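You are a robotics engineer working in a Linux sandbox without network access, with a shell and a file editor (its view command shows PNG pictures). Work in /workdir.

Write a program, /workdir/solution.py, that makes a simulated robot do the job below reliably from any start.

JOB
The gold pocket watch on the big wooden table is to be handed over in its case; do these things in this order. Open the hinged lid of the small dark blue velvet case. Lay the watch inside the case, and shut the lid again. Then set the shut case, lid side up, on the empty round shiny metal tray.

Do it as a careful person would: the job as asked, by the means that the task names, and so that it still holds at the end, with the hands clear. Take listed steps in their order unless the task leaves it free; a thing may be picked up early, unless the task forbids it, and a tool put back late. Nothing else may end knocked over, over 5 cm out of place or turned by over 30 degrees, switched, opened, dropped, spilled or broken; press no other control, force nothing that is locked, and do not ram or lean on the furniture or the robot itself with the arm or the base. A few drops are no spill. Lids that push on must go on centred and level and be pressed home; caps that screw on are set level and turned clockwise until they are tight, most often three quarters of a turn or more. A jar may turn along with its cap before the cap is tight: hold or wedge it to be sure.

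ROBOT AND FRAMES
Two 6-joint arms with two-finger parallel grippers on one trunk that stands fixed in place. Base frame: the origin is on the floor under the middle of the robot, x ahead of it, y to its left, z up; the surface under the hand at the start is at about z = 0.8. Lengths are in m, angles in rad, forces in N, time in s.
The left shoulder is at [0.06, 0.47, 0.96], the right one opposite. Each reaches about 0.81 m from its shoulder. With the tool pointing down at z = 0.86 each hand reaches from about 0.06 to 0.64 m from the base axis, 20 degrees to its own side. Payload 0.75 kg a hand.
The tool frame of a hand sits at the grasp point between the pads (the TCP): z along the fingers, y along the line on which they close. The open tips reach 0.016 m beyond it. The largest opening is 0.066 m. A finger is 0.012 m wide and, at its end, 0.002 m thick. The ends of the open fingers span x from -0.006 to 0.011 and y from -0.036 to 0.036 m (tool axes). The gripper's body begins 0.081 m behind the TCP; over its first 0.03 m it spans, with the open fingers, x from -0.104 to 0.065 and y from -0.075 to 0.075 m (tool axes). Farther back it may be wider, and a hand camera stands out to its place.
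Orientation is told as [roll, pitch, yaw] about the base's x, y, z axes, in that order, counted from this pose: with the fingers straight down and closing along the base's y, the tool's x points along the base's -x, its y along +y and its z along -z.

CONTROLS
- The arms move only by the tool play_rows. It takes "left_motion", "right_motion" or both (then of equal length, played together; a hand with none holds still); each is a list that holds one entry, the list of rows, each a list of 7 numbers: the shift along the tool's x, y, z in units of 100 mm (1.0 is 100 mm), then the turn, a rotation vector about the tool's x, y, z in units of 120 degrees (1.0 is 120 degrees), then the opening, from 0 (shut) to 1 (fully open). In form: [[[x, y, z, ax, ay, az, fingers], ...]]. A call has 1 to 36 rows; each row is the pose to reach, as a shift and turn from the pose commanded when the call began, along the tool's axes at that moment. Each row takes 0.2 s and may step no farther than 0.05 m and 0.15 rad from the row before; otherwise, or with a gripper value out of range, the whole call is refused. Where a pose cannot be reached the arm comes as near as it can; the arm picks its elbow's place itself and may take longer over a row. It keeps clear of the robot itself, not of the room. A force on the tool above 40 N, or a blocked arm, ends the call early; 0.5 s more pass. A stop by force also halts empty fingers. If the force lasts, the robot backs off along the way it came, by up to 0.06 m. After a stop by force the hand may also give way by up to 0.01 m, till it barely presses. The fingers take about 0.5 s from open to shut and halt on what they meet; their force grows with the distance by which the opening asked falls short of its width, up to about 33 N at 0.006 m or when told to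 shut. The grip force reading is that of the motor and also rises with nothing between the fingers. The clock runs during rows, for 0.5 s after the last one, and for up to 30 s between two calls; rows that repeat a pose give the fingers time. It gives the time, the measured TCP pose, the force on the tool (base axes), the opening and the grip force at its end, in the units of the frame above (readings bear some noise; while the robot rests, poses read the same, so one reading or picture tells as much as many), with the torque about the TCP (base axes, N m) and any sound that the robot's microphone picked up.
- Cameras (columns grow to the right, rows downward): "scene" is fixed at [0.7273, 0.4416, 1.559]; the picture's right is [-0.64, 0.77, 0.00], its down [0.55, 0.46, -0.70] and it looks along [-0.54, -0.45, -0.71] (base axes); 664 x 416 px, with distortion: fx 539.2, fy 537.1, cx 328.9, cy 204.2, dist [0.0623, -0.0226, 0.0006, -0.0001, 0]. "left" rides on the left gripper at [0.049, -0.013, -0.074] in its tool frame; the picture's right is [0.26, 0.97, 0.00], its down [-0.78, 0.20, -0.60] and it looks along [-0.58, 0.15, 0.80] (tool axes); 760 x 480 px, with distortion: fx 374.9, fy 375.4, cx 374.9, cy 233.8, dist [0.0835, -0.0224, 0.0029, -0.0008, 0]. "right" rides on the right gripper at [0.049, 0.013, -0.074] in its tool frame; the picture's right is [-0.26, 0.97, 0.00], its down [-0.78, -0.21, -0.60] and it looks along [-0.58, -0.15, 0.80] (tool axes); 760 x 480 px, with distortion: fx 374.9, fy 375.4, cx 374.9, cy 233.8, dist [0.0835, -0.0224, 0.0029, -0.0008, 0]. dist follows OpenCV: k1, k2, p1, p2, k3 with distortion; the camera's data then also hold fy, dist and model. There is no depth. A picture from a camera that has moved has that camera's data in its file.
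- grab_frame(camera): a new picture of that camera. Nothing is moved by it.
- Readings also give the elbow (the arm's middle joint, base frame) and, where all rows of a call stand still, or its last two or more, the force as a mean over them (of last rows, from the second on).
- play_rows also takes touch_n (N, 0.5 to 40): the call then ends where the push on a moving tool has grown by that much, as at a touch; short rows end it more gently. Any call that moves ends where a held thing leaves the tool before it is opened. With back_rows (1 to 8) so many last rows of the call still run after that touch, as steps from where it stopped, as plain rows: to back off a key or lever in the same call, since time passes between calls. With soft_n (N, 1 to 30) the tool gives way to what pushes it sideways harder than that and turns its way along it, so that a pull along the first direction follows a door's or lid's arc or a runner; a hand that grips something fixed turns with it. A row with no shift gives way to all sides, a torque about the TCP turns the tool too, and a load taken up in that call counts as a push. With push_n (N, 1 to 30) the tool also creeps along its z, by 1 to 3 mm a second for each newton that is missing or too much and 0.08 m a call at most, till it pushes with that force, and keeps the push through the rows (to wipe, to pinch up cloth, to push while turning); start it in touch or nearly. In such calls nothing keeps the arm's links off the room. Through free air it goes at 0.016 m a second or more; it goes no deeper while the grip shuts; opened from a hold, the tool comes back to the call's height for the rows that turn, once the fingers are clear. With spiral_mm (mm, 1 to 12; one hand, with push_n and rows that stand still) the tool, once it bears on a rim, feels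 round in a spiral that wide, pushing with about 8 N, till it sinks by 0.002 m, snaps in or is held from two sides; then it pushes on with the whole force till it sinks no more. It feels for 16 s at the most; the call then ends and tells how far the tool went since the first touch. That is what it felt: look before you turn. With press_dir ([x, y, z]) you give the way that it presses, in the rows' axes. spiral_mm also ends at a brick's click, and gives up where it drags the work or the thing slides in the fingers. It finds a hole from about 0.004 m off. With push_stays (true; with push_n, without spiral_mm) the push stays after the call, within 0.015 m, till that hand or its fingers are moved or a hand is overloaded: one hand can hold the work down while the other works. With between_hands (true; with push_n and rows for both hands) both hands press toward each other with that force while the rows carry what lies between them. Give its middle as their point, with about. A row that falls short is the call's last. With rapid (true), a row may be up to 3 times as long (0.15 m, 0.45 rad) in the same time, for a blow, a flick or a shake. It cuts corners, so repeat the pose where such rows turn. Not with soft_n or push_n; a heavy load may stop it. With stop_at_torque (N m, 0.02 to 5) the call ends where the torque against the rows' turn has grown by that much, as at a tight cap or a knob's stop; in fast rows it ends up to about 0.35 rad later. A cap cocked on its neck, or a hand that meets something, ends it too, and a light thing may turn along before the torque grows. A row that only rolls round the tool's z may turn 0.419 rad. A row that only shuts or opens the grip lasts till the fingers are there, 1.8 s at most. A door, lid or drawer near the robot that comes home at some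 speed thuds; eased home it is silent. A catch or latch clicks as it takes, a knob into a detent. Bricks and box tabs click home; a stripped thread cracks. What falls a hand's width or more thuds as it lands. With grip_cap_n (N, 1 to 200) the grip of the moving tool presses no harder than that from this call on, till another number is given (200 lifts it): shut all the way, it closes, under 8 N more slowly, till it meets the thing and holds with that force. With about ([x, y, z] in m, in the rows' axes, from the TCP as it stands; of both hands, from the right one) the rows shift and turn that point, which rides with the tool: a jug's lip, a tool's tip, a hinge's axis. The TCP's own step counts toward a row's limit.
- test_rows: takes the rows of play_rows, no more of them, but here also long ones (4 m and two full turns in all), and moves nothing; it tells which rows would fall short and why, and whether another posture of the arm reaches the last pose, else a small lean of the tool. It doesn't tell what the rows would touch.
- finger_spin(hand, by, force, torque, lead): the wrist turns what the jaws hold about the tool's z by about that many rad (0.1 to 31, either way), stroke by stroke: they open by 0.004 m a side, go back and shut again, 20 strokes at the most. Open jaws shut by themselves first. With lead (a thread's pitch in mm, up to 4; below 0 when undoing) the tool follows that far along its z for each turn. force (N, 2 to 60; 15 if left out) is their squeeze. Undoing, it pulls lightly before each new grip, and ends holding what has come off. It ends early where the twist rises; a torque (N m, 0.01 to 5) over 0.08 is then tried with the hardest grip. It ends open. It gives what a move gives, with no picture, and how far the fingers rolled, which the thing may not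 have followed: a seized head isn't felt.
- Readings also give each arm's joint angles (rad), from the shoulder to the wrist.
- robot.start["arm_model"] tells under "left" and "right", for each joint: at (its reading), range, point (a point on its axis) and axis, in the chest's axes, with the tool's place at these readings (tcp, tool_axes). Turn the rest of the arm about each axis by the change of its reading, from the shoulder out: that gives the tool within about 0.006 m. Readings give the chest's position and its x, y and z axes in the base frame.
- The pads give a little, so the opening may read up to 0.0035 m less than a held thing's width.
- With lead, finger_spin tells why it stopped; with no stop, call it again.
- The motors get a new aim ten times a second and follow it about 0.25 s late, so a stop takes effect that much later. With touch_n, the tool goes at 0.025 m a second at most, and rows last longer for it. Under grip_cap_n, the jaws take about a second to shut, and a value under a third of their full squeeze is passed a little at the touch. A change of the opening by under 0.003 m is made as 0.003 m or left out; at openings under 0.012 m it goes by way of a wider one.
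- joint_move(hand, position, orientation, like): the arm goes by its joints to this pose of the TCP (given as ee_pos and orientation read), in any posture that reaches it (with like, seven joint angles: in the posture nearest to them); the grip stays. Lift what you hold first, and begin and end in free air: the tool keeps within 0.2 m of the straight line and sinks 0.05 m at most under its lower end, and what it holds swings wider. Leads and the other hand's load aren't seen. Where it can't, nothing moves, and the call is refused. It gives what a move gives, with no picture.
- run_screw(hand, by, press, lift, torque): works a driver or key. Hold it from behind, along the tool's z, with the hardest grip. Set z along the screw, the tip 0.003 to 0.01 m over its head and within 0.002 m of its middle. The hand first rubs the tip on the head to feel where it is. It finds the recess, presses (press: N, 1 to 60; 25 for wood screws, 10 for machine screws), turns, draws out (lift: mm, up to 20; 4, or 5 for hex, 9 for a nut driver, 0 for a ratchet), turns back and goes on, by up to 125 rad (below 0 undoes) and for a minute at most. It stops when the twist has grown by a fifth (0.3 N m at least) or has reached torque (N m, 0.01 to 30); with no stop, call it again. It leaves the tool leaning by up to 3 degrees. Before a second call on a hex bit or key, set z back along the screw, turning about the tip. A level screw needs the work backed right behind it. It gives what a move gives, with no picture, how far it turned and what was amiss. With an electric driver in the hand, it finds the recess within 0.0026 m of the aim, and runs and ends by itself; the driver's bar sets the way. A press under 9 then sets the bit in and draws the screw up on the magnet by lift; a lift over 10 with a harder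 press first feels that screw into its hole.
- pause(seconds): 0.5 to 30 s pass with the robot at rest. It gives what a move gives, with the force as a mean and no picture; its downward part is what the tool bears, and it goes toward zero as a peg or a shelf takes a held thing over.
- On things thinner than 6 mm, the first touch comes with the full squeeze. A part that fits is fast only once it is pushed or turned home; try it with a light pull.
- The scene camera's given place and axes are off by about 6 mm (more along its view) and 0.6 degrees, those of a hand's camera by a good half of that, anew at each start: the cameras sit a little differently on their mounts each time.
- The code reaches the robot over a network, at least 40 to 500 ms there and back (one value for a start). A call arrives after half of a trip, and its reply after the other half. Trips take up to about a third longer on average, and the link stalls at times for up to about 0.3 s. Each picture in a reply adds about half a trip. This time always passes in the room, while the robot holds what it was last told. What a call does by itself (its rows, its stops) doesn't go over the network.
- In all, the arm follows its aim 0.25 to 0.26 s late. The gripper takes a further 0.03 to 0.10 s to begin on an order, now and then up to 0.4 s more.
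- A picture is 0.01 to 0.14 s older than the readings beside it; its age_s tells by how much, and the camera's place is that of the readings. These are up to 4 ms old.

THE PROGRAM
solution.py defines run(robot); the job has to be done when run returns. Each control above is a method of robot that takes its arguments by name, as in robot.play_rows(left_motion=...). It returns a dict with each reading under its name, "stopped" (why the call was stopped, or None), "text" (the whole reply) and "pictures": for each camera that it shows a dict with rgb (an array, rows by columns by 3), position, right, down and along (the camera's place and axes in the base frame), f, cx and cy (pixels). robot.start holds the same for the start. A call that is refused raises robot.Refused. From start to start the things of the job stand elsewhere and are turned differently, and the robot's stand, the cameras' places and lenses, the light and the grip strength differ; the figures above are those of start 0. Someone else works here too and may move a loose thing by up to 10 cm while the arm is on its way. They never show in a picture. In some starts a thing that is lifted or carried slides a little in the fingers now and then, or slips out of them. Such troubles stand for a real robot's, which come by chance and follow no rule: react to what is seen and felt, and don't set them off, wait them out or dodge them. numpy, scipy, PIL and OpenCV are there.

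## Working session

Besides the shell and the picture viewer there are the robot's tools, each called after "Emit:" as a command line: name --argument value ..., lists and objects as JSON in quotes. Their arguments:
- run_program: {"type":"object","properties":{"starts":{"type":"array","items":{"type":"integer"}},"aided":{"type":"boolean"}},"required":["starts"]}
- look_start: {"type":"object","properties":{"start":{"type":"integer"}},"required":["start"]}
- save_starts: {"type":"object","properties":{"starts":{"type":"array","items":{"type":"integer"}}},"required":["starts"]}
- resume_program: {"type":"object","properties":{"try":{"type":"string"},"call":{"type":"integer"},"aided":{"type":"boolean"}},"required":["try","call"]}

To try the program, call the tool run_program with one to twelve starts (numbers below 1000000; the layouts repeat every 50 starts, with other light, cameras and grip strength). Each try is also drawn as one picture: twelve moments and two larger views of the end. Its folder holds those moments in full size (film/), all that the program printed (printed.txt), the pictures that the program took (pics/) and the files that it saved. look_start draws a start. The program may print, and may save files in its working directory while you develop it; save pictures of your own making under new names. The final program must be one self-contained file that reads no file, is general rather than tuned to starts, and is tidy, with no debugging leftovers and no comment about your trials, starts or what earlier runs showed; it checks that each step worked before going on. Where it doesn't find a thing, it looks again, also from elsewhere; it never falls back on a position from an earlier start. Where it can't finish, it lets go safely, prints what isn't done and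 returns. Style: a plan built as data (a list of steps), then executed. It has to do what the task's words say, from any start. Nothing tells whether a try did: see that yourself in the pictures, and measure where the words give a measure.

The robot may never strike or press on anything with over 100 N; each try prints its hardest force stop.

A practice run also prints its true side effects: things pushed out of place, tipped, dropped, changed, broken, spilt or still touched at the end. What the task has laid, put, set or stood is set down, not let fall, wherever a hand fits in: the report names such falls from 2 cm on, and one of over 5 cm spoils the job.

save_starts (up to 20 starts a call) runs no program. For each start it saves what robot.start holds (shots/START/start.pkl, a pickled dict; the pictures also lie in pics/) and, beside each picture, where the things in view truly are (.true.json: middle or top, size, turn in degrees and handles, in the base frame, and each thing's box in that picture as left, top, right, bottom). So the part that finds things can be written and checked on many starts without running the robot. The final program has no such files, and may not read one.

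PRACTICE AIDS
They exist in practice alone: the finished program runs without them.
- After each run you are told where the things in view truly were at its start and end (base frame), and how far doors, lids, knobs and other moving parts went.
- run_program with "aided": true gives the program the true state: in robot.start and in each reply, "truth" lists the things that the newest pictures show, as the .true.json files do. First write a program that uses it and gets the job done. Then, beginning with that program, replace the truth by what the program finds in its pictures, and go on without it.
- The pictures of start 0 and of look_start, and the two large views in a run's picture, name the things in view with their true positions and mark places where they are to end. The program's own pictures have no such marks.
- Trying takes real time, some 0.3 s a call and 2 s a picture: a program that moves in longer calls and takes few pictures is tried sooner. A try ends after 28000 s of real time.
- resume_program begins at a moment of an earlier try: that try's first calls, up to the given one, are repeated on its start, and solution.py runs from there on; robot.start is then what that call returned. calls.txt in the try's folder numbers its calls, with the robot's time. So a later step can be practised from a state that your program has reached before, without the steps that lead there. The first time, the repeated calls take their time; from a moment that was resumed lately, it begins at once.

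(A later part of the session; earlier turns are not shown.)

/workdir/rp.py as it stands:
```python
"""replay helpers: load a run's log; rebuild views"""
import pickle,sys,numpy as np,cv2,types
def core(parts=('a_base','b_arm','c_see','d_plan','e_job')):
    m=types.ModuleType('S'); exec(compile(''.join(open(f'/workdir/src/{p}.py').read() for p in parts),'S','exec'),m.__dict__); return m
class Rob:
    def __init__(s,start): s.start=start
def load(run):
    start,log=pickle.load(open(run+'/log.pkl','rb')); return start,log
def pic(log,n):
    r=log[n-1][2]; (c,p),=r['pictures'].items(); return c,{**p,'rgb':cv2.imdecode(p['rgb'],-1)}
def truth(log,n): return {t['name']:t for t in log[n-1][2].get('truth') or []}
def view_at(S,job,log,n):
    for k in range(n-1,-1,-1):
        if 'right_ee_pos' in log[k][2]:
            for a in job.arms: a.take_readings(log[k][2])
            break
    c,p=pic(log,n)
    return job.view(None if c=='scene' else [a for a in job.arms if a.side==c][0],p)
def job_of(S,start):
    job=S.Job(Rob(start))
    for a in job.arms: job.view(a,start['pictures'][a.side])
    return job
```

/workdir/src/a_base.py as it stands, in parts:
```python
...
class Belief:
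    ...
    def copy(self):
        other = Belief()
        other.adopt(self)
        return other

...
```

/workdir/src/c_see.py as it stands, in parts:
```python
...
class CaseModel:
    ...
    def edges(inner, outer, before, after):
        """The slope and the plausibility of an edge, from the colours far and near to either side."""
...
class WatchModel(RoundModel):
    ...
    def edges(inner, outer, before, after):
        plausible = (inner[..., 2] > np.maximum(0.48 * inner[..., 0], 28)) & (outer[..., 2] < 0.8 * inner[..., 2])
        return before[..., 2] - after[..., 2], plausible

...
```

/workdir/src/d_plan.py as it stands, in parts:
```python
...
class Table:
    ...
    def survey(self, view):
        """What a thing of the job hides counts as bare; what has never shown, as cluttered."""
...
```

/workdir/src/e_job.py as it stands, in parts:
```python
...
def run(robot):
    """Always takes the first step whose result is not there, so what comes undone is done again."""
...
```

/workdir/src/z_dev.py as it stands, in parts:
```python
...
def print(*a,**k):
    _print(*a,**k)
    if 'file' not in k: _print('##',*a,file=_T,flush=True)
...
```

```bash
cd /workdir && cat src/z_dev.py; cat t5.py; cat pert.py
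```

```text
# ---- DEV
import pickle as _pk, time as _tm, traceback as _tb
np.set_printoptions(precision=1,suppress=True,linewidth=200)
_T=open('trace.txt','w')
def say(*a): print(*a,file=_T,flush=True)
def TR(r,n):
    for t in r.get('truth') or []:
        if t['name']==n: return t
class Spy:
    def __init__(s,robot):
        s.r=robot; s.start=robot.start; s.Refused=robot.Refused; s.log=[]; s.last=robot.start; s.n=0; s.truth=robot.start; s.known={t['name']+str(i):t for i,t in enumerate(s.start.get('truth') or [])}; s.priors=[]; s.near=(1,'')
    def __getattr__(s,name):
        def f(**k):
            r=getattr(s.r,name)(**k); s.n+=1
            if 't' in r: s.last=r
            s.truth=r
            for t in r.get('truth') or []: s.known[t['name']+str(np.round(t.get('centre',[0]),2))]=t
            q={a:b for a,b in r.items() if a not in('text','pictures')}
            if r.get('pictures'):
                q['pictures']={c:{**p,'rgb':cv2.imencode('.png',p['rgb'])[1]} for c,p in r['pictures'].items()}
            s.log.append((name,k,q))
            snd=[l for l in r['text'].split('\n') if 'sound' in l or 'heard' in l]
            if r.get('stopped') or snd: say('  !!',s.n,r.get('stopped'),snd)
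            return r
        return f
    def save(s): _pk.dump((s.start,s.log),open('log.pkl','wb')); _pk.dump(s.priors,open('priors.pkl','wb'))
NAMES={'case':('velvet jewel case',-90),'watch':('pocket watch',90),'tray':('tarnished salver',0)}
def mm(v): return '['+' '.join(f'{1000*x:.1f}' for x in v)+']'
def dg(v): return '['+' '.join(f'{np.degrees(x):.1f}' for x in np.atleast_1d(v))+']'
def vs(job,name):
    v=job.belief[name]; s=f'{name} {mm(v[:3])} tilt{dg(v[3:5])} yaw{dg(wrap(v[5]))}'+(f' lid{dg(v[6])}' if name=='case' else '')
    t=TR(job.robot.truth,NAMES[name][0])
    if t:
        c=job.belief.pose(name).apply([0,0,{'case':.011,'watch':.006,'tray':.008}[name]])
        s+=f" ERR{mm(c-t['centre'])}"+(f" {dg(wrap(v[5]-np.radians(t['yaw']+NAMES[name][1])))}" if name!='tray' else '')+f" ttilt {t['tilt']}"
        l=TR(job.robot.truth,'jewel case lid')
        if name=='case' and l: s+=f" tlid {l['now']}"
    return s
def draw(view,fit,tag):
    im=cv2.cvtColor(view.image.astype('u1'),cv2.COLOR_RGB2BGR)
    if fit is not None and hasattr(fit,'pixels'):
        for p,g in zip(fit.pixels,fit.good): cv2.circle(im,tuple(np.int32(p*16)),14,(0,255,0) if g else (0,0,255),-1,cv2.LINE_AA,4)
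    cs,_=cv2.findContours(view.hidden,cv2.RETR_LIST,cv2.CHAIN_APPROX_SIMPLE);cv2.drawContours(im,cs,-1,(255,128,0),1)
    cv2.imwrite(f'd{tag}.jpg',im)
_fits=[];_depth=[0]
_fi=Fit.__init__
def _fit(s,*a,**k): _fi(s,*a,**k); _fits.append(s)
Fit.__init__=_fit
def _head(job): return f"{job.robot.n:3d} {job.robot.last['t']:5.0f} "+' '*_depth[0]
def _fs(): return ' '.join(f'{f.share:.2f}/{f.seen:.2f}/{f.strain:.1f}' for f in _fits[:5])
def _wrap(name):
    old=getattr(Job,name)
    def new(job,*a,**k):
        if name in('look','check_hold'):
            _fits.clear(); r='X'; view=a[1] if name=='look' else None
            nm=a[0] if name=='look' else job.held.load.name
            job.robot.priors.append((job.robot.n,name,nm,job.belief.mean.copy(),job.belief.cov.copy(),set(job.found),job.held and (job.held.load.name,job.held.arm.side,job.held.grasp.p,job.held.grasp.R,job.held.width),[x.mount and (x.mount.p,x.mount.R) for x in job.arms]))
            try:
                r=old(job,*a,**k); return r
            finally:
                view=view or job._view
                ex=''
                if name=='check_hold' and job.held: g=job.held.grasp.inverse(); st=stance_of(g); ex=f' grip{mm(st[:3])}{dg(st[3:])} w{1000*job.held.arm.width:.1f}'
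                say(_head(job)+f"{name[:5]} {view.block} {r if name=='look' else ''} {_fs()} {vs(job,nm)}{ex}")
                draw(view,max(_fits,key=lambda f:f.share) if _fits else None,f'{job.robot.n:03d}_{view.block}_{nm}')
        if name=='view':
            job._view=old(job,*a,**k); return job._view
        if name=='choose_move':
            t=_tm.time(); m=old(job,*a,**k)
            say(_head(job)+f"move {a[0].name} cost {m.cost:.1f} "+(f"{m.arm.side} grip{mm(m.grip[:3])}{dg(m.grip[3:])} to{mm(m.place[:3])}{dg(m.place[3])} final {m.final}" if m.arm else '')+f' ({_tm.time()-t:.1f}s)')
            return m
        say(_head(job)+name+' '+' '.join(x.side if isinstance(x,Arm) else x if isinstance(x,str) else x.name if isinstance(x,Load) else '' for x in a))
        _depth[0]+=1
        try: return old(job,*a,**k)
        finally: _depth[0]-=1
    setattr(Job,name,new)
for _n in 'view look check_hold choose_move find close_in pick lift carry set_down let_go swing_lid find_tab recover hover put_down look_into_case'.split(): _wrap(_n)
_run0=Arm.run
def _arun(arm,postures,speed,free=True):
    P=np.concatenate([arm.pose_at(q).apply(hand_points(arm.width)) for q in postures]); near=(1,'')
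    for t in arm.robot.known.values():
        if 'foot_top_z' in t and t['name'] not in [x[0] for x in NAMES.values()] and t['size'][0]<1.3*t['size'][1]:
            d=np.hypot(np.maximum(norm(P[:,:2]-t['centre'][:2],axis=1)-t['size'][0]/2,0),np.maximum(P[:,2]-t['foot_top_z'][1],0)).min()
            near=min(near,(round(float(d),3),t['name']))
    if near[0]<0.015: say('  !! near',arm.robot.n+1,near)
    arm.robot.near=min(arm.robot.near,near)
    try: _run0(arm,postures,speed,free)
    finally:
        r=arm.robot; g=arm.pose_at(postures[-1]); e=g.inverse()@arm.pose; st=arm.stance
        say(f"{r.n:3d} {r.last['t']:5.0f} "+' '*_depth[0]+f"> {arm.side} {mm(st[:3])}{dg(st[3:])} miss{mm(arm.pose.p-g.p)} q{mm(arm.q-postures[-1])} F{np.array(r.last[arm.side+'_contact_force'])}")
Arm.run=_arun
_grip0=Arm.grip
def _agrip(arm,*a,**k):
    _grip0(arm,*a,**k); r=arm.robot
    say(f"{r.n:3d} {r.last['t']:5.0f} "+' '*_depth[0]+f"grip {a} -> {1000*arm.width:.1f} f {r.last[arm.side+'_finger_force']}")
Arm.grip=_agrip
_print=print
def print(*a,**k):
    _print(*a,**k)
    if 'file' not in k: _print('##',*a,file=_T,flush=True)
_main=run
def run(robot):
    spy=Spy(robot); t=_tm.time()
    try: _main(spy)
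    except Exception: print(_tb.format_exc()[-900:])
    finally: spy.save()
    print(f"calls {spy.n} t {spy.last['t']:.0f} real {_tm.time()-t:.0f} near {spy.near}")
import pickle,numpy as np,cv2,json,sys,glob,time
from multiprocessing import Pool
exec(open('solution.py').read().split('# ---- DEV')[0]); cv2.setNumThreads(1)
names={'case':('velvet jewel case',-90),'watch':('pocket watch',90),'tray':('tarnished salver',0)}
def one(s):
    class R: start=pickle.load(open(f'shots/{s}/start.pkl','rb'))
    T={t['name']:t for t in json.load(open(f'shots/{s}/pics/000_scene.true.json'))['things']}
    j=Job(R); out=[]
    for a in j.arms:
        j.view(a,R.start['pictures'][a.side])
        if a.mount is None: out.append('nomount '+a.side)
    v=j.view(None,R.start['pictures']['scene'])
    for n,(tn,off) in names.items():
        r=j.look(n,v); t=T.get(tn)
        if not r:
            cover=1-v.shows(v.pixels(j.belief,np.array(t['centre'])+circle(RADII[n]*.7,0))).mean() if t else 1
            out.append(f'{n} {r} hid{cover:.1f}'); continue
        x=j.belief[n]; e=1000*norm(x[:2]-t['centre'][:2]) if t else 999; y=np.degrees(wrap(x[5]-np.radians(t['yaw']+off))) if t else 0
        if n!='tray' and n in j.faced and abs(y)>12 or e>20 or (n=='case' and (min(abs(y),180-abs(y))>8 or abs(x[6])>.05)): out.append(f'{n} BAD e{e:.0f} y{y:.0f} {x[6:]}')
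    return s,out
S=sorted(int(p.split('/')[1]) for p in glob.glob('shots/*')); S=[s for s in S if s>=int(sys.argv[1])]
print(len(S),[(s,o) for s,o in Pool(4).map(one,S) if o])
"""pert.py GLOB THING STEP: move the prior of logged looks and see whether look() finds the thing again"""
from rp import *
import glob,time,collections
from multiprocessing import Pool
cv2.setNumThreads(1)
def one(run):
    S=core(); rng=np.random.default_rng(1); res=[]
    start,log=load(run); job=job_of(S,start); k=0
    for n,kind,nm,mean,cov,found,held,mounts in pickle.load(open(run+'/priors.pkl','rb')):
        if kind!='look' or nm!=sys.argv[2] or nm not in found or 'pictures' not in log[n-1][2]: continue
        k+=1
        if k%int(sys.argv[3]) and not held: continue
        def go(shift):
            for a,m in zip(job.arms,mounts): a.mount=m and S.Pose(*m)
            job.belief.mean=mean.copy(); v=view_at(S,job,log,n); job.belief.mean,job.belief.cov=mean.copy(),cov.copy()
            job.found.clear(); job.found|=found; job.inspected=set()
            job.held=held and S.Hold({'case':S.CASE,'watch':S.WATCH}[held[0]],[a for a in job.arms if a.side==held[1]][0],S.Pose(held[2],held[3]),held[4])
            job.belief.mean[job.belief.index[nm][:2]]+=shift
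            t=time.time(); r=job.look(nm,v); return r,v.camera(job.belief).inverse()@job.belief.pose(nm),job.belief.lid,v,time.time()-t
        r0,P0,l0,v,_=go(0.0)
        if not r0: continue
        a=rng.uniform(0,6.28); d=rng.uniform(.02,.09); r,P,l,v,t=go(d*np.array([np.cos(a),np.sin(a)]))
        cat=('scene' if v.block=='scene' else 'hand')+('+held' if held else '')+(' pinch' if v.block!='scene' and [x for x in job.arms if x.side==v.block][0].width<.02 else '')
        if not r: out=str(r)
        else:
            tw=P0.twist_to(P); ang=np.degrees(np.linalg.norm(tw[3:])); ang=min(ang,abs(180-ang)) if nm=='case' and l0<.1 else ang if nm=='case' else 0
            out='ok' if np.linalg.norm(tw[:3])<(.012 if v.block=='scene' else .005) and ang<5 and abs(l-l0)<.1 else 'WRONG'
        res.append((cat,out,f'{run[5:]}:{n}',t,(f'{1000*np.linalg.norm(tw[:3]):.0f}mm {ang:.0f}deg lid{np.degrees(l0):.0f}>{np.degrees(l):.0f} d{1000*d:.0f}' if out=='WRONG' else '')))
    return res
if __name__=='__main__':
    R=sum(Pool(int(sys.argv[4]) if len(sys.argv)>4 else 2).map(one,sorted(glob.glob('runs/'+sys.argv[1]))),[])
    for k,c in sorted(collections.Counter((r[0],r[1]) for r in R).items()): print(k,c)
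    print('time',np.mean([r[3] for r in R]),max(r[3] for r in R))
    print([(r[2],r[0],r[4]) for r in R if r[1]=='WRONG'][:25])
    print([(r[2],r[0],r[1]) for r in R if r[1] in('False','None') and 'pinch' not in r[0]][:30])
```

```bash
cd /workdir && sed -n 110,279p src/d_plan.py
```

```text
        self.edge = self.points[int(np.median(middle.argmax(axis=0))), 0, 0]
        on_table = self.points[..., 0] > self.edge + 0.02
        slope = norm(np.gradient(np.log(colours + 20), axis=(0, 1)), axis=0).max(axis=-1)
        sharp = (cv2.blur(np.float32(slope > 0.11), (7, 7)) > 0.25) & (slope > 0.11) & on_table
        self.outlines = np.where(cv2.erode(np.uint8(shown), disc(0.008)), sharp, self.outlines)
        covered = np.uint8(~self.bare & on_table)
        covered = cv2.morphologyEx(cv2.morphologyEx(covered, cv2.MORPH_OPEN, disc(0.003)), cv2.MORPH_CLOSE, disc(0.015))
        large = cv2.morphologyEx(covered, cv2.MORPH_OPEN, disc(0.045))
        crowded = cv2.morphologyEx(large, cv2.MORPH_CLOSE, disc(0.08))
        self.clutter = np.maximum(0.04 * covered, 0.09 * crowded).astype(np.float32)

    def heights(self, without):
        heights = self.clutter.copy()

        def paint(onto, body):
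            corners = cv2.convexHull(np.int32(vectors(*self.cells(body)[::-1])))
            return cv2.fillConvexPoly(onto, corners, float(body[:, 2].max() - TABLE + 0.003))

        for name in self.found - set(without):
            for number, body in enumerate(MODELS[name].bodies(self.belief[name])):
                layer = paint(np.zeros_like(heights), body)
                if (name, number) == ("case", 0):
                    inside = CASE_HALF - CASE_WALL
                    paint(layer, self.belief.pose(name).apply(rounded_box([*-inside, 0], [*inside, 0.003], 0.001, 8)))
                heights = np.maximum(heights, layer)
        return heights

    def clash(self, stances, points, *without):
        """A cost for how deep the tool's points dip into the things on the table, or come near them."""
        heights = self.heights(without)
        spots = np.float32((points - TIP) @ np.swapaxes(stance_axes(stances), -1, -2) + stances[..., None, :3])
        cells = self.cells(spots)
        return sum(weight * np.maximum(TABLE + cv2.dilate(heights, disc(margin))[cells] - spots[..., 2], 0).max(axis=-1)
                   for margin, weight in ((0.003, 400), (0.015, 60)))

    def free_places(self, name):
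        """Places where a thing may be put down, with a cost for nearness to others and to the edge."""
        spots = vectors(np.arange(0.26, 0.53, 0.02)[:, None], np.arange(-0.34, 0.35, 0.02), TABLE).reshape(-1, 3)

        def room(free):
            return self.CELL * cv2.distanceTransform(np.uint8(free), cv2.DIST_L2, 3)[self.cells(spots)] - RADII[name]

        clearance = room((self.heights([name]) == 0) & (self.points[..., 0] > self.edge + 0.005))
        costs = 2 * np.maximum(1 - clearance / 0.05, 0) ** 2 + 4 * np.clip(1 - room(~self.outlines) / 0.03, 0, 1)
        spots, costs, yaws = spots[clearance > 0.006], costs[clearance > 0.006], np.radians(np.arange(0, 360, 20))
        return np.c_[np.repeat(spots, len(yaws), axis=0), np.tile(yaws, len(spots))], np.repeat(costs, len(yaws))


# ---------------------------------------------------------------- choosing hands, grips, places and ways

Move = namedtuple("Move", "cost arm grip place final")


class Planner:
    """A goal is a function of an arm and grips that gives places, and a cost for each place and grip."""

    RELAY = 3.0

    def __init__(self, belief, arms, table):
        self.belief, self.arms, self.table = belief, arms, table

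    def holding_costs(self, arm, load, places, grips, *without):
        stances = placed(places[:, None], grips)
        costs = np.maximum(arm.strain(stances), arm.strain(backed(stances, 0.045))) + 0.5 * grips[:, 4] ** 2
        within = np.isfinite(costs)
        costs[within] += self.table.clash(stances[within], hand_points(load.opening), load.name, *without)
        return costs

    def working_costs(self, arm, places, stances):
        """The cost of taking all these stances at a case at each of these places."""
        stances = placed(places[:, None], stances)
        costs = 1.5 * arm.strain(stances).max(axis=1)
        within = np.isfinite(costs)
        costs[within] += self.table.clash(stances[within], hand_points(TAB_OPENING), "case").max(axis=1)
        return costs

    def bench_costs(self, places):
        """How bad these places of the case are for working its lid and laying the watch in."""
        stances = np.r_[LID_STANCES, LAYING_STANCES]
        costs = np.min([self.working_costs(arm, places, stances) for arm in self.arms], axis=0)
        lids = placed(places, np.array([-0.045, 0.0, 0.0, 0.0, 0.0]))
        return costs + 12 * np.maximum(1 - norm(lids[:, :2] - self.belief["watch"][:2], axis=1) / 0.07, 0)

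    def to_bench(self, arm, grips):
        places, crowding = self.table.free_places("case")
        return places, self.holding_costs(arm, CASE, places, grips) + (crowding + self.bench_costs(places))[:, None]

    def to_table(self, load, onward=0.0):
        """The goal of putting a thing on any free place, with a further cost for each."""
        places, crowding = self.table.free_places(load.name)
        return lambda arm, grips: (places, self.holding_costs(arm, load, places, grips) + (crowding + onward)[:, None])

    def to_tray(self, arm, grips):
        yaws = np.radians(np.arange(0, 360, 15))
        shifts = np.repeat(np.r_[np.zeros((1, 3)), circle(0.012, 0.0, 8)], len(yaws), axis=0)
        places = np.c_[self.belief["tray"][:3] + TRAY_FLOOR * UP + shifts, np.resize(yaws, len(shifts))]
        return places, self.holding_costs(arm, CASE, places, grips, "tray") + 60 * norm(shifts, axis=1)[:, None]

    def into_case(self, arm, grips):
        """The bow and the fingers both need the room at the ends; the hand has to clear the lid."""
        skews = np.radians(np.arange(-30, 31, 3))
        bows = np.r_[skews + np.pi / 2, skews - np.pi / 2]
        inside = vectors(0.0, -0.002 * np.sign(bows), CASE_FLOOR, bows, 0.0)
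        places = placed(self.belief.place("case"), inside)[:, :4]
        twist = np.abs(wrap(bows[:, None] + grips[:, 3]))
        awkward = 6 * twist ** 2 + 8 * np.maximum(0.5 * twist - grips[:, 4], 0)
        awkward[(twist >= 0.42) | (grips[:, 4] <= 0.03)] = np.inf
        costs = awkward + self.holding_costs(arm, WATCH, places, grips, "case")
        return places, costs + arm.strain(raised(placed(places[:, None], grips), 0.03))

    def by_relay(self, load, goal):
        """The goal of putting a thing down where the next grip takes it to the true goal."""
        places = self.table.free_places(load.name)[0]
        onward = np.full(len(places), 50.0)
        for arm in self.arms:
            ends = goal(arm, load.grips)[1].min(axis=0, initial=np.inf)
            able = np.isfinite(ends)
            costs = self.holding_costs(arm, load, places, load.grips[able]) + ends[able]
            onward = np.minimum(onward, costs.min(axis=1, initial=np.inf))
        return self.to_table(load, onward + self.RELAY)

    def best_move(self, load, goal, starts, relay=True):
        """The cheapest move to a goal, or on the way to it. A start is an arm, grips and their costs."""
        source = self.belief.place(load.name)

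        def best_for(aim):
            moves = [Move(np.inf, None, None, None, False)]
            for arm, grips, start_costs in starts:
                able = np.isfinite(start_costs)
                places, costs = aim(arm, grips[able])
                way = 3 * norm(places[:, :2] - source[:2], axis=1) + 0.15 * np.abs(wrap(places[:, 3] - source[3]))
                costs = costs + start_costs[able] + way[:, None]
                if costs.size:
                    place, grip = np.unravel_index(costs.argmin(), costs.shape)
                    moves.append(Move(costs[place, grip], arm, grips[able][grip], places[place], aim is goal))
            return min(moves, key=lambda move: move.cost)

        move = best_for(goal)
        if relay and move.cost > self.RELAY:
            move = min(move, best_for(self.by_relay(load, goal)), key=lambda move: move.cost)
        return move

    def route(self, arm, start, end, points, name):
        """Stances along a low way between two stances, round what stands on the table if need be."""
        vias = vectors(np.arange(0.22, 0.56, 0.04)[:, None], np.arange(-0.4, 0.41, 0.04)).reshape(-1, 2)
        detours = norm(vias - start[:2], axis=1) + norm(vias - end[:2], axis=1) - norm(end[:2] - start[:2])
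        vias = np.r_[[(start[:2] + end[:2]) / 2], vias[detours < 0.22]]
        swing = wrap(end[3] - start[3])
        corners, extras = [], []
        for lift in (0.0, 0.03, 0.075):
            for spin in (swing, swing - np.copysign(2 * np.pi, swing)):
                for early in (0.1, 0.5, 0.9):
                    last = np.r_[end[:3], start[3] + spin, end[4]]
                    between = raised(start + early * (last - start), lift)
                    corners += [[raised(start, lift), np.r_[via, between[2:]], raised(last, lift)] for via in vias]
                    extras += [100 * lift + 0.2 * abs(spin) + 0.1 * abs(early - 0.5)] * len(vias)
        corners, share = np.array(corners), np.linspace(0, 1, 13)[:, None]
        legs = np.diff(corners, axis=1)
        paths = np.concatenate([corners[:, [k]] + share[k:] * legs[:, [k]] for k in (0, 1)], axis=1)
        steps = norm(np.diff(paths[..., :4] * [1, 1, 1, 0.05], axis=1), axis=-1)
        over_edge = np.maximum(self.table.edge + 0.05 - paths[..., 0], 0).mean(axis=1)
        costs = extras + 4 * steps.sum(axis=1) + arm.strain(paths).mean(axis=1) + 100 * over_edge
        costs[np.abs(np.diff(arm.postures(paths)[..., 5], axis=1)).max(axis=1) > 2] = np.inf
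        within = np.isfinite(costs)
        if not within.any():
            raise Setback(f"the {arm.side} arm has no way to carry the {name}")
        costs[within] += (self.table.clash(paths[within, 1:], points, name) * steps[within]).sum(axis=1) / 0.03
        return np.r_[[start], paths[costs.argmin()], [end]]
```

```bash
cd /workdir && cat > t7.py <<'E'
from rp import *
import glob
from multiprocessing import Pool
cv2.setNumThreads(1)
def one(run):
    S=core(); start,log=load(run); job=job_of(S,start); edges=[]
    pri={}
    for p in pickle.load(open(run+'/priors.pkl','rb')): pri[p[0]]=p
    for n,p in pri.items():
        if 'pictures' not in log[n-1][2] or 'scene' not in log[n-1][2]['pictures'] or p[6]: continue
        job.belief.mean,job.belief.cov=p[3].copy(),p[4].copy(); job.found.clear(); job.found|=p[5]
        v=view_at(S,job,log,n); job.table.survey(v); edges.append(round(job.table.edge,3))
    xs=[t['centre'][0] for l in log for t in l[2].get('truth') or [] if t['name'] in('pocket watch','velvet jewel case','tarnished salver')]
    return run[5:],sorted(set(edges)),min(xs)
for r in Pool(4).map(one,sorted(glob.glob('runs/01[56]_*'))): print(r)
E
python3 t7.py
```

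```text
('015_start15', [np.float64(0.278), np.float64(0.28)], 0.402)
('015_start21', [np.float64(0.23), np.float64(0.233), np.float64(0.235)], 0.335)
('015_start30', [np.float64(0.22), np.float64(0.225), np.float64(0.228)], 0.34)
('015_start33', [np.float64(0.215), np.float64(0.218), np.float64(0.22), np.float64(0.223)], 0.313)
('015_start34', [np.float64(0.275), np.float64(0.278)], 0.384)
('015_start35', [np.float64(0.233), np.float64(0.235), np.float64(0.238), np.float64(0.27)], 0.288)
('015_start36', [np.float64(0.225), np.float64(0.228), np.float64(0.24)], 0.331)
('015_start37', [np.float64(0.233), np.float64(0.235), np.float64(0.238), np.float64(0.24)], 0.349)
('015_start38', [np.float64(0.228), np.float64(0.235)], 0.334)
('015_start39', [np.float64(0.23), np.float64(0.235)], 0.25)
('015_start50', [np.float64(0.228), np.float64(0.23)], 0.274)
('015_start51', [np.float64(0.225), np.float64(0.23), np.float64(0.233)], 0.246)
('016_start153', [np.float64(0.225), np.float64(0.228), np.float64(0.233)], 0.25)
('016_start204', [np.float64(0.288), np.float64(0.29)], 0.309)
('016_start21', [np.float64(0.23), np.float64(0.233), np.float64(0.235)], 0.333)
('016_start257', [np.float64(0.235), np.float64(0.238)], 0.277)
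('016_start311', [np.float64(0.22), np.float64(0.223), np.float64(0.225), np.float64(0.228)], 0.286)
('016_start366', [np.float64(0.228), np.float64(0.23), np.float64(0.233)], 0.315)
('016_start37', [np.float64(0.235), np.float64(0.238), np.float64(0.24)], 0.347)
('016_start418', [np.float64(0.225), np.float64(0.228)], 0.314)
('016_start472', [np.float64(0.228), np.float64(0.23), np.float64(0.233), np.float64(0.235)], 0.29)
('016_start50', [np.float64(0.228), np.float64(0.23)], 0.274)
('016_start529', [np.float64(0.283), np.float64(0.285)], 0.362)
('016_start575', [np.float64(0.215), np.float64(0.218), np.float64(0.223)], 0.341)
```

```bash
cd /workdir && cat src/a_base.py src/b_arm.py
```

```text
"""Put the pocket watch into its case, shut the case and set it on the tray.

A stance is where the fingertips are and how the hand stands over them: x, y, z, the heading
of the hand's camera side, and how far the hand leans that way. A place is x, y, z and yaw.
"""
from collections import Counter, namedtuple

import cv2
import numpy as np
from scipy.optimize import minimize
from scipy.spatial.transform import Rotation

TABLE = 0.8
UP = np.array([0.0, 0.0, 1.0])
POINTING_DOWN = np.diag([-1.0, 1.0, -1.0])
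JOINTS = [0, 1, 3, 4, 5, 6]             # the readings list seven joints; the third is fixed
FULL_OPENING = 0.066
TIP = np.array([0.0025, 0.0, 0.0157])   # middle of the fingertips, in the tool frame

# The case's frame: origin under its middle, x from the hinge to the tab, y along the hinge.
CASE_HALF = np.array([0.030, 0.045])
CASE_WALL = 0.005
CASE_FLOOR = 0.006
BASE_HEIGHT = 0.022
LID_TOP = 0.0353
HINGE = np.array([-0.030, 0.0, BASE_HEIGHT])
TAB = np.array([0.034, 0.0, 0.024])
TAB_HALF = np.array([0.004, 0.008, 0.0015])
LID_OPEN = np.radians(97)

# The watch's frame: origin under its middle, x toward the bow. It is widest at half height.
WATCH_RADIUS = 0.024
WATCH_HEIGHT = 0.012
DIAL_RADIUS = 0.02015
BOW = np.array([0.031, 0.0, 0.006])
BOW_RADIUS = 0.0075

TRAY_RADIUS = 0.095
TRAY_RIM = 0.015
TRAY_FLOOR = 0.004


class Setback(Exception):
    """Something did not work out; it may be tried again."""


# ---------------------------------------------------------------- geometry

def turn(vector):
    return cv2.Rodrigues(np.asarray(vector, float))[0]


def turn_of(matrix):
    return Rotation.from_matrix(matrix).as_rotvec()


def wrap(angle):
    return (angle + np.pi) % (2 * np.pi) - np.pi


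def norm(vector, axis=None):
    return np.linalg.norm(vector, axis=axis)


def vectors(*components):
    return np.stack(np.broadcast_arrays(*components), axis=-1)


def dot(first, second):
    return (first * second).sum(axis=-1)


def circle(radius, height, count=24):
    angles = np.linspace(0, 2 * np.pi, count, endpoint=False)
    return vectors(radius * np.cos(angles), radius * np.sin(angles), height)


class Pose:
    def __init__(self, position, axes):
        self.p = np.asarray(position, float)
        self.R = np.asarray(axes, float)

    def __matmul__(self, other):
        return Pose(self.p + self.R @ other.p, self.R @ other.R)

    def inverse(self):
        return Pose(-self.R.T @ self.p, self.R.T)

    def apply(self, points):
        return np.asarray(points, float) @ self.R.T + self.p

    def local(self, points):
        return (np.asarray(points, float) - self.p) @ self.R

    def raised(self, height):
        return Pose(self.p + height * UP, self.R)

    def backed(self, distance):
        return Pose(self.p - distance * self.R[:, 2], self.R)

    def nudged(self, twist):
        return Pose(self.p + twist[:3], turn(twist[3:]) @ self.R)

    def twist_to(self, other):
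        return np.r_[other.p - self.p, turn_of(other.R @ self.R.T)]

    @property
    def tilt(self):
        return np.arccos(np.clip(self.R[2, 2], -1, 1))


def line(start, end, spacing=0.02):
    twist = start.twist_to(end)
    count = int(max(norm(twist[:3]) / spacing, norm(twist[3:]) / 0.15)) + 1
    return [start.nudged(twist * k / count) for k in range(1, count + 1)]


def thing_pose(values):
    """A thing's pose from its position, two tilts and yaw."""
    return Pose(values[:3], turn([values[3], values[4], 0.0]) @ turn(values[5] * UP))


def pose_values(pose):
    lean = np.cross(UP, pose.R[:, 2])
    lean *= pose.tilt / max(norm(lean), 1e-9)
    level = turn(-lean) @ pose.R
    return np.r_[pose.p, lean[:2], np.arctan2(level[1, 0], level[0, 0])]


def place_pose(place):
    return Pose(place[:3], turn(place[3] * UP))


def lid_frame(angle):
    """Takes points of the shut lid to where they are at that angle, in the case's frame."""
    axes = turn([0.0, -angle, 0.0])
    return Pose(HINGE - axes @ HINGE, axes)


def stance_axes(stances):
    """The tool's axes, as columns, for an array of stances."""
    cos, sin = np.cos(stances[..., 3]), np.sin(stances[..., 3])
    upright, lean = np.cos(stances[..., 4]), np.sin(stances[..., 4])
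    return vectors(vectors(cos * upright, sin * upright, -lean), vectors(sin, -cos, 0.0),
                   vectors(-cos * lean, -sin * lean, -upright))


def stance_pose(stance):
    axes = stance_axes(np.asarray(stance, float))
    return Pose(stance[:3] - axes @ TIP, axes)


def stance_of(pose):
    heading = np.arctan2(pose.R[0, 1], -pose.R[1, 1])
    lean = -pose.R[:2, 2] @ [np.cos(heading), np.sin(heading)]
    return np.r_[pose.apply(TIP), heading, np.arctan2(lean, -pose.R[2, 2])]


def placed(places, stances):
    """Stances in a thing's frame as they are with the thing at these places."""
    x, y, z, yaw = np.moveaxis(np.asarray(places), -1, 0)
    ahead, aside, height, heading, lean = np.moveaxis(np.asarray(stances), -1, 0)
    return vectors(x + np.cos(yaw) * ahead - np.sin(yaw) * aside,
                   y + np.sin(yaw) * ahead + np.cos(yaw) * aside, z + height, yaw + heading, lean)


def backed(stances, distance):
    result = np.array(stances, float)
    result[..., :3] -= distance * stance_axes(result)[..., 2]
    return result


def raised(stances, height):
    return stances + height * np.eye(5)[2]


# ---------------------------------------------------------------- what is believed

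class Belief:
    """One Gaussian over the arms' errors, the scene camera's error and the things' poses."""

    ARM_SPREAD = [0.008] * 3 + [0.045] * 3 + [0.004, 0.004, 0.002] + [0.0015] * 3
    SLACK = np.array([0.0012] * 3 + [0.005] * 3)
    BLOCKS = {
        "left": ARM_SPREAD + list(SLACK),       # joint offsets, base shift, tool shift, slack
        "right": ARM_SPREAD + list(SLACK),
        "scene": [0.005] * 3 + [0.008] * 3,
        "case": [1.0] * 7,                      # position, two tilts, yaw, lid angle
        "watch": [1.0] * 6,
        "tray": [1.0] * 6,
    }

    def __init__(self):
        ends = np.cumsum([len(block) for block in self.BLOCKS.values()])
        self.index = {name: np.arange(end - len(block), end)
                      for (name, block), end in zip(self.BLOCKS.items(), ends)}
        self.cov = np.diag(np.concatenate(list(self.BLOCKS.values())) ** 2)
        self.mean = np.zeros(len(self.cov))

    def __getitem__(self, name):
        return self.mean[self.index[name]]

    def copy(self):
        other = Belief()
        other.adopt(self)
        return other

    def adopt(self, other):
        self.mean, self.cov = other.mean.copy(), other.cov.copy()

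    def pose(self, name):
        return thing_pose(self[name])

    def place(self, name):
        return self[name][[0, 1, 2, 5]]

    @property
    def lid(self):
        return self["case"][6]

    @lid.setter
    def lid(self, angle):
        self.mean[self.index["case"][6]] = angle

    def assume(self, name, values, spread):
        """Sets the leading values of a block anew."""
        index = self.index[name][:len(values)]
        self.mean[index] = values
        self.cov[index, :] = self.cov[:, index] = 0
        self.cov[index, index] = np.square(spread[:len(values)])

    def loosen(self, name, spread):
        index = self.index[name][:len(spread)]
        self.cov[index, index] += np.square(spread[:len(index)])

    def arm_moved(self, side, amount):
        """What the joint offsets don't explain is forgotten as the posture changes."""
        index = self.index[side][12:]
        kept = np.exp(-amount)
        self.mean[index] *= kept
        self.cov[index, :] *= kept
        self.cov[:, index] *= kept
        self.cov[index, index] += (1 - kept ** 2) * self.SLACK ** 2


# ---------------------------------------------------------------- the arms

class Arm:
    """Kinematics and motion of one arm, in the true frame as far as the belief knows it.

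    Each joint stands still within a band of commands round its angle. The band is tracked,
    and commands are given at that edge of it toward which the joint is to move.
    """

    # Near its full stretch, the joints' friction reads as a force that stops the arm.
    EASY_REACH, LONGEST_REACH = 0.568, 0.595

    def __init__(self, robot, side, belief):
        self.robot, self.side, self.belief = robot, side, belief
        start = robot.start
        model = start["arm_model"][side]
        chest = Pose(start["chest position"], np.array(start["chest axes"]).T)
        self.zero = np.array(model["at"])[JOINTS]
        self.limits = np.array(model["range"])[JOINTS]
        self.points = chest.apply(np.array(model["point"])[JOINTS])
        self.axes = np.array(model["axis"])[JOINTS] @ chest.R.T
        self.axes /= norm(self.axes, axis=1)[:, None]
        tool_axes = Rotation.from_matrix(np.array(model["tool_axes"]).T).as_matrix()
        self.tool_zero = chest @ Pose(model["tcp"], tool_axes)

        self.shoulder, elbow, wrist = self.points[[1, 2, 4]]
        self.upper_arm, self.forearm = norm(elbow - self.shoulder), norm(wrist - elbow)
        self.hand = norm(self.tool_zero.p - wrist)
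        outward = np.cross(self.axes[1], UP)
        self.crook = np.arctan2((elbow - self.shoulder) @ outward, (elbow - self.shoulder) @ UP) - self.zero[1]

        self.band_error = np.zeros((2, 6))
        self.opening = FULL_OPENING
        self.q = self.zero
        self.take_readings(start)
        self.command = self.q + self.band(self.q).mean(axis=0)
        self.given_mount = self.read_pose.inverse() @ camera_pose(start["pictures"][side])
        self.mount = None

    # -- kinematics

    def chain(self, q):
        """The tool's pose by the readings' model, its Jacobian, and the joints' places."""
        axes, points = np.empty((6, 3)), np.empty((6, 3))
        rotation, shift = np.eye(3), np.zeros(3)
        for k in range(6):
            axes[k], points[k] = rotation @ self.axes[k], rotation @ self.points[k] + shift
            rotation = rotation @ turn(self.axes[k] * (q[k] - self.zero[k]))
            shift = points[k] - rotation @ self.points[k]
        tool = Pose(shift, rotation) @ self.tool_zero
        return tool, np.vstack([np.cross(axes, tool.p - points).T, axes.T]), points

    @staticmethod
    def error_map(tool, jacobian):
        """How the arm's block of the belief shifts and turns the tool."""
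        blank = np.zeros((3, 3))
        return np.hstack([jacobian, np.r_[np.eye(3), blank], np.r_[tool.R, blank], np.eye(6)])

    def pose_at(self, q):
        tool, jacobian, _ = self.chain(q)
        return tool.nudged(self.error_map(tool, jacobian) @ self.belief[self.side])

    @property
    def pose(self):
        return self.pose_at(self.q)

    @property
    def stance(self):
        return stance_of(self.pose)

    def solve(self, goal, seed, true=True):
        """Joint angles near the seed that reach the goal, or None."""
        q = np.array(seed, float)
        for _ in range(30):
            tool, jacobian, _ = self.chain(q)
            if true:
                tool = tool.nudged(self.error_map(tool, jacobian) @ self.belief[self.side])
            miss = tool.twist_to(goal)
            if np.abs(miss).max() < 3e-5:
                return q
            step = np.linalg.solve(jacobian.T @ jacobian + 1e-5 * np.eye(6), jacobian.T @ miss)
            q += step * min(1.0, 0.5 / np.abs(step).max())
        return None

    def wrists(self, stances):
        """Where the wrist is for these stances, seen from the shoulder."""
        to_wrist = stance_axes(stances) @ (-TIP - [0.0, 0.0, self.hand])
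        return stances[..., :3] + to_wrist - self.shoulder - self.belief[self.side][6:9]

    def postures(self, stances):
        """Joint angles for an array of stances, with the elbow up and the forearm unflipped."""
        axes, wrists = stance_axes(stances), self.wrists(stances)
        closing, pointing = axes[..., 1], axes[..., 2]
        bearing = np.arctan2(wrists[..., 1], wrists[..., 0])
        cosine = (dot(wrists, wrists) - self.upper_arm ** 2 - self.forearm ** 2) / (2 * self.upper_arm * self.forearm)
        bend = np.arccos(np.clip(cosine, -1, 1))
        upper = (np.arctan2(norm(wrists[..., :2], axis=-1), wrists[..., 2])
                 - np.arctan2(self.forearm * np.sin(bend), self.upper_arm + self.forearm * np.cos(bend)))
        aside = vectors(-np.sin(bearing), np.cos(bearing), 0.0)
        along = vectors(np.cos(bearing) * np.sin(upper + bend), np.sin(bearing) * np.sin(upper + bend),
                        np.cos(upper + bend))
        under = np.cross(aside, along)
        roll = np.arctan2(dot(pointing, aside), dot(pointing, under))
        pitch_axis = np.cos(roll)[..., None] * aside - np.sin(roll)[..., None] * under
        spin = np.arctan2(dot(closing, np.cross(pointing, pitch_axis)), dot(closing, pitch_axis))
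        mirror = np.sign(self.axes[0, 2])
        angles = vectors(mirror * bearing, upper - self.crook, bend + self.crook, mirror * roll,
                         np.arccos(np.clip(dot(pointing, along), -1, 1)), mirror * spin)
        return angles - self.belief[self.side][:6]

    def strain(self, stances):
        """A cost that grows toward the limits of the arm, and is infinite beyond them."""
        q = self.postures(stances)
        room = vectors((self.LONGEST_REACH - norm(self.wrists(stances), axis=-1)) / 0.05,
                       (self.limits[1, 1] - 0.04 - q[..., 1]) / 0.1,
                       (self.limits[2, 1] - 0.3 - q[..., 2]) / 0.3,
                       (1.6 - np.abs(q[..., 3])) / 0.6,
                       (q[..., 4] - 0.35) / 0.4,
                       (self.limits[4, 1] - 0.1 - q[..., 4]) / 0.2,
                       (self.limits[5, 1] - 0.15 - np.abs(q[..., 5])) / 0.4)
        return np.where(room.min(axis=-1) < 0, np.inf, np.maximum(1 - room, 0) ** 2 @ [5, 1, 1, 1, 1, 1, 1])

    def within_reach(self, stance):
        """The stance, drawn toward the shoulder as far as the arm needs it; high up, as is easy for it."""
        wrist = self.wrists(stance)
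        reach = np.interp(stance[2] - TABLE, [0.06, 0.12], [self.LONGEST_REACH - 0.002, self.EASY_REACH])
        span = np.sqrt(reach ** 2 - wrist[2] ** 2)
        return stance - np.r_[wrist[:2] * max(0.0, 1 - span / norm(wrist[:2])), 0, 0, 0]

    def track(self, poses):
        """The joint angles along a run of poses."""
        postures, q = [], self.q
        for pose in poses:
            q = self.solve(pose, q)
            if q is None or q[2] < self.crook + 0.1 or np.any(np.abs(q - self.limits.T).min(axis=0) < 0.02) \
                    or np.any((q < self.limits[:, 0]) | (q > self.limits[:, 1])):
                raise Setback(f"the {self.side} arm cannot reach along its path")
            postures.append(q)
        return postures

    # -- the joints' dead band

    def band(self, q):
        """How far the command leads each joint when it moves down (first row) or up (second)."""
        tool, jacobian, points = self.chain(q)
        reach = norm((points[4] - self.shoulder)[:2])
        roll, pitch = np.cross(UP, jacobian[3:, 3:5].T) @ tool.R[:, 2]      # the levers of the hand's weight
        half = np.array([0.003, 0.030 * reach + 0.0055, 0.007, 0.002 + 0.003 * abs(roll), 0.004, 0.003])
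        middle = np.array([0.0, 0.003 - 0.057 * reach, -0.0062, 0.008 * roll, 0.0043 * pitch, 0.0])
        return np.array([middle - half, middle + half]) + self.band_error

    def learn_band(self, before, direction):
        """A joint that has moved rests at an edge of its band; one that has not, short of it."""
        surprise = self.command - self.q - self.band(self.q)[(direction > 0).astype(int), range(6)]
        travel = (self.q - before) * direction
        for k in np.flatnonzero(direction):
            edge = int(direction[k] > 0)
            if travel[k] > 0.0006:
                self.band_error[[edge, 1 - edge], k] += np.array([0.35, 0.2]) * surprise[k]
            else:
                self.band_error[edge, k] += direction[k] * min(abs(surprise[k]), 0.002)
        most = np.array([0.006, 0.012, 0.008, 0.02, 0.012, 0.012])
        self.band_error = np.clip(self.band_error, -most, most)

    # -- moving

    def take_readings(self, reply):
        side = self.side
        axes = Rotation.from_euler("xyz", reply[side + "_orientation"]).as_matrix() @ POINTING_DOWN
        self.read_pose = Pose(reply[side + "_ee_pos"], axes)
        self.width = reply[side + "_grip_width"]
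        rough = np.array(reply[side + "_joint angles"])[JOINTS]
        exact = self.solve(self.read_pose, rough, true=False)
        q = rough if exact is None or np.abs(exact - rough).max() > 0.01 else exact
        self.belief.arm_moved(side, norm(q - self.q) / 0.7)
        self.q = q

    def order(self, control, **arguments):
        """Calls one of the robot's controls and tells why it was stopped, if it was."""
        try:
            reply = control(**arguments)
        except self.robot.Refused as refusal:
            raise Setback(f"the {self.side} arm refused: {refusal}") from None
        self.take_readings(reply)
        return reply["stopped"]

    def swing(self, command):
        """A move by the joints, after which the commanded pose is known exactly."""
        tool = self.chain(command)[0]
        angles = Rotation.from_matrix(tool.R @ POINTING_DOWN).as_euler("xyz")
        self.order(self.robot.joint_move, hand=self.side, position=tool.p.tolist(),
                   orientation=angles.tolist(), like=np.insert(command, 2, 0.0).tolist())
        self.command = command

    def timed(self, postures, speed):
        """One posture a row along a path, easing in and out."""
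        path = np.array([self.q] + list(postures))
        tools = [self.chain(q)[0] for q in path]
        twists = np.array([a.twist_to(b) for a, b in zip(tools, tools[1:])])
        rows = np.max([norm(twists[:, :3], axis=1) / (0.2 * speed),
                       norm(twists[:, 3:], axis=1) / min(0.125, 1.6 * speed),
                       np.abs(np.diff(path, axis=0)).max(axis=1) / 0.16], axis=0)
        along = np.r_[0.0, np.cumsum(rows + 1e-9)]
        count = int(along[-1]) + 3
        pace = np.minimum(np.minimum(np.arange(1, count + 1) / 2, np.arange(count, 0, -1) / 3), 1.0)
        marks = np.cumsum(pace) / pace.sum() * along[-1]
        return np.array([np.interp(marks, along, joint) for joint in path.T]).T

    def commands_for(self, postures):
        """The commands that lead through the postures, and the way that each joint last went.

        The first command only takes up the bands.
        """
        direction, last, commands = np.zeros(6), self.q.copy(), []
        resting = self.command - self.q - self.band(self.q).mean(axis=0)
        for q in postures:
            moving = np.abs(q - last) > 0.0006
            direction = np.where(moving, np.sign(q - last), direction)
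            last = np.where(moving, q, last)
            for posture in [q] if commands else [self.q, q]:
                low, high = self.band(posture)
                commands.append(posture + np.select([direction > 0, direction < 0], [high, low],
                                                    (low + high) / 2 + resting))
        return commands, direction

    def play(self, commands, **options):
        """Sends commands as rows, in as many calls as it takes."""
        commands = list(commands)
        while commands:
            command, rows = self.command, []
            origin = last = self.chain(command)[0]
            while commands and len(rows) < 36:
                tool = self.chain(commands[0])[0]
                twist, step = last.twist_to(tool), origin.inverse() @ tool
                if norm(twist[:3]) > 0.049 or norm(twist[3:]) > 0.147:
                    commands.insert(0, (command + commands[0]) / 2)
                    continue
                if norm(turn_of(step.R)) > 2.9:
                    break
                rows.append([*(step.p / 0.1), *(turn_of(step.R) / np.radians(120)), self.opening / FULL_OPENING])
                command, last = commands.pop(0), tool
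            stopped = self.order(self.robot.play_rows, **{self.side + "_motion": [np.array(rows).tolist()]}, **options)
            self.command = command
            if stopped:
                self.command = self.q + self.band(self.q).mean(axis=0)
                self.swing(self.command)
                raise Setback(f"the {self.side} arm was stopped: {stopped}")

    def run(self, postures, speed, free=True):
        """Moves through postures; only a move that touches nothing tells about the bands."""
        before = self.q
        commands, direction = self.commands_for(self.timed(postures, speed))
        self.play(commands + commands[-1:])
        if free and np.abs(self.q - postures[-1]).max() < 0.028:
            self.learn_band(before, direction)

    def follow(self, poses, speed, free=True):
        self.run(self.track(poses), speed, free)

    def slide(self, goal, speed=0.1, free=True):
        """A straight move."""
        self.follow(line(self.pose, goal), speed, free)

    def grip(self, opening, force=200):
        """Sets the fingers while the arm holds still."""
        self.opening = opening
        self.play([self.command] * 3, grip_cap_n=force)

    def take(self, width, force):
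        """Shuts the fingers, and tells whether they have come to rest on something that wide."""
        self.grip(0.0, force)
        if self.width > width + 0.002:
            self.grip(0.0, 1.6 * force)
        return -0.0045 < self.width - width < 0.002
```

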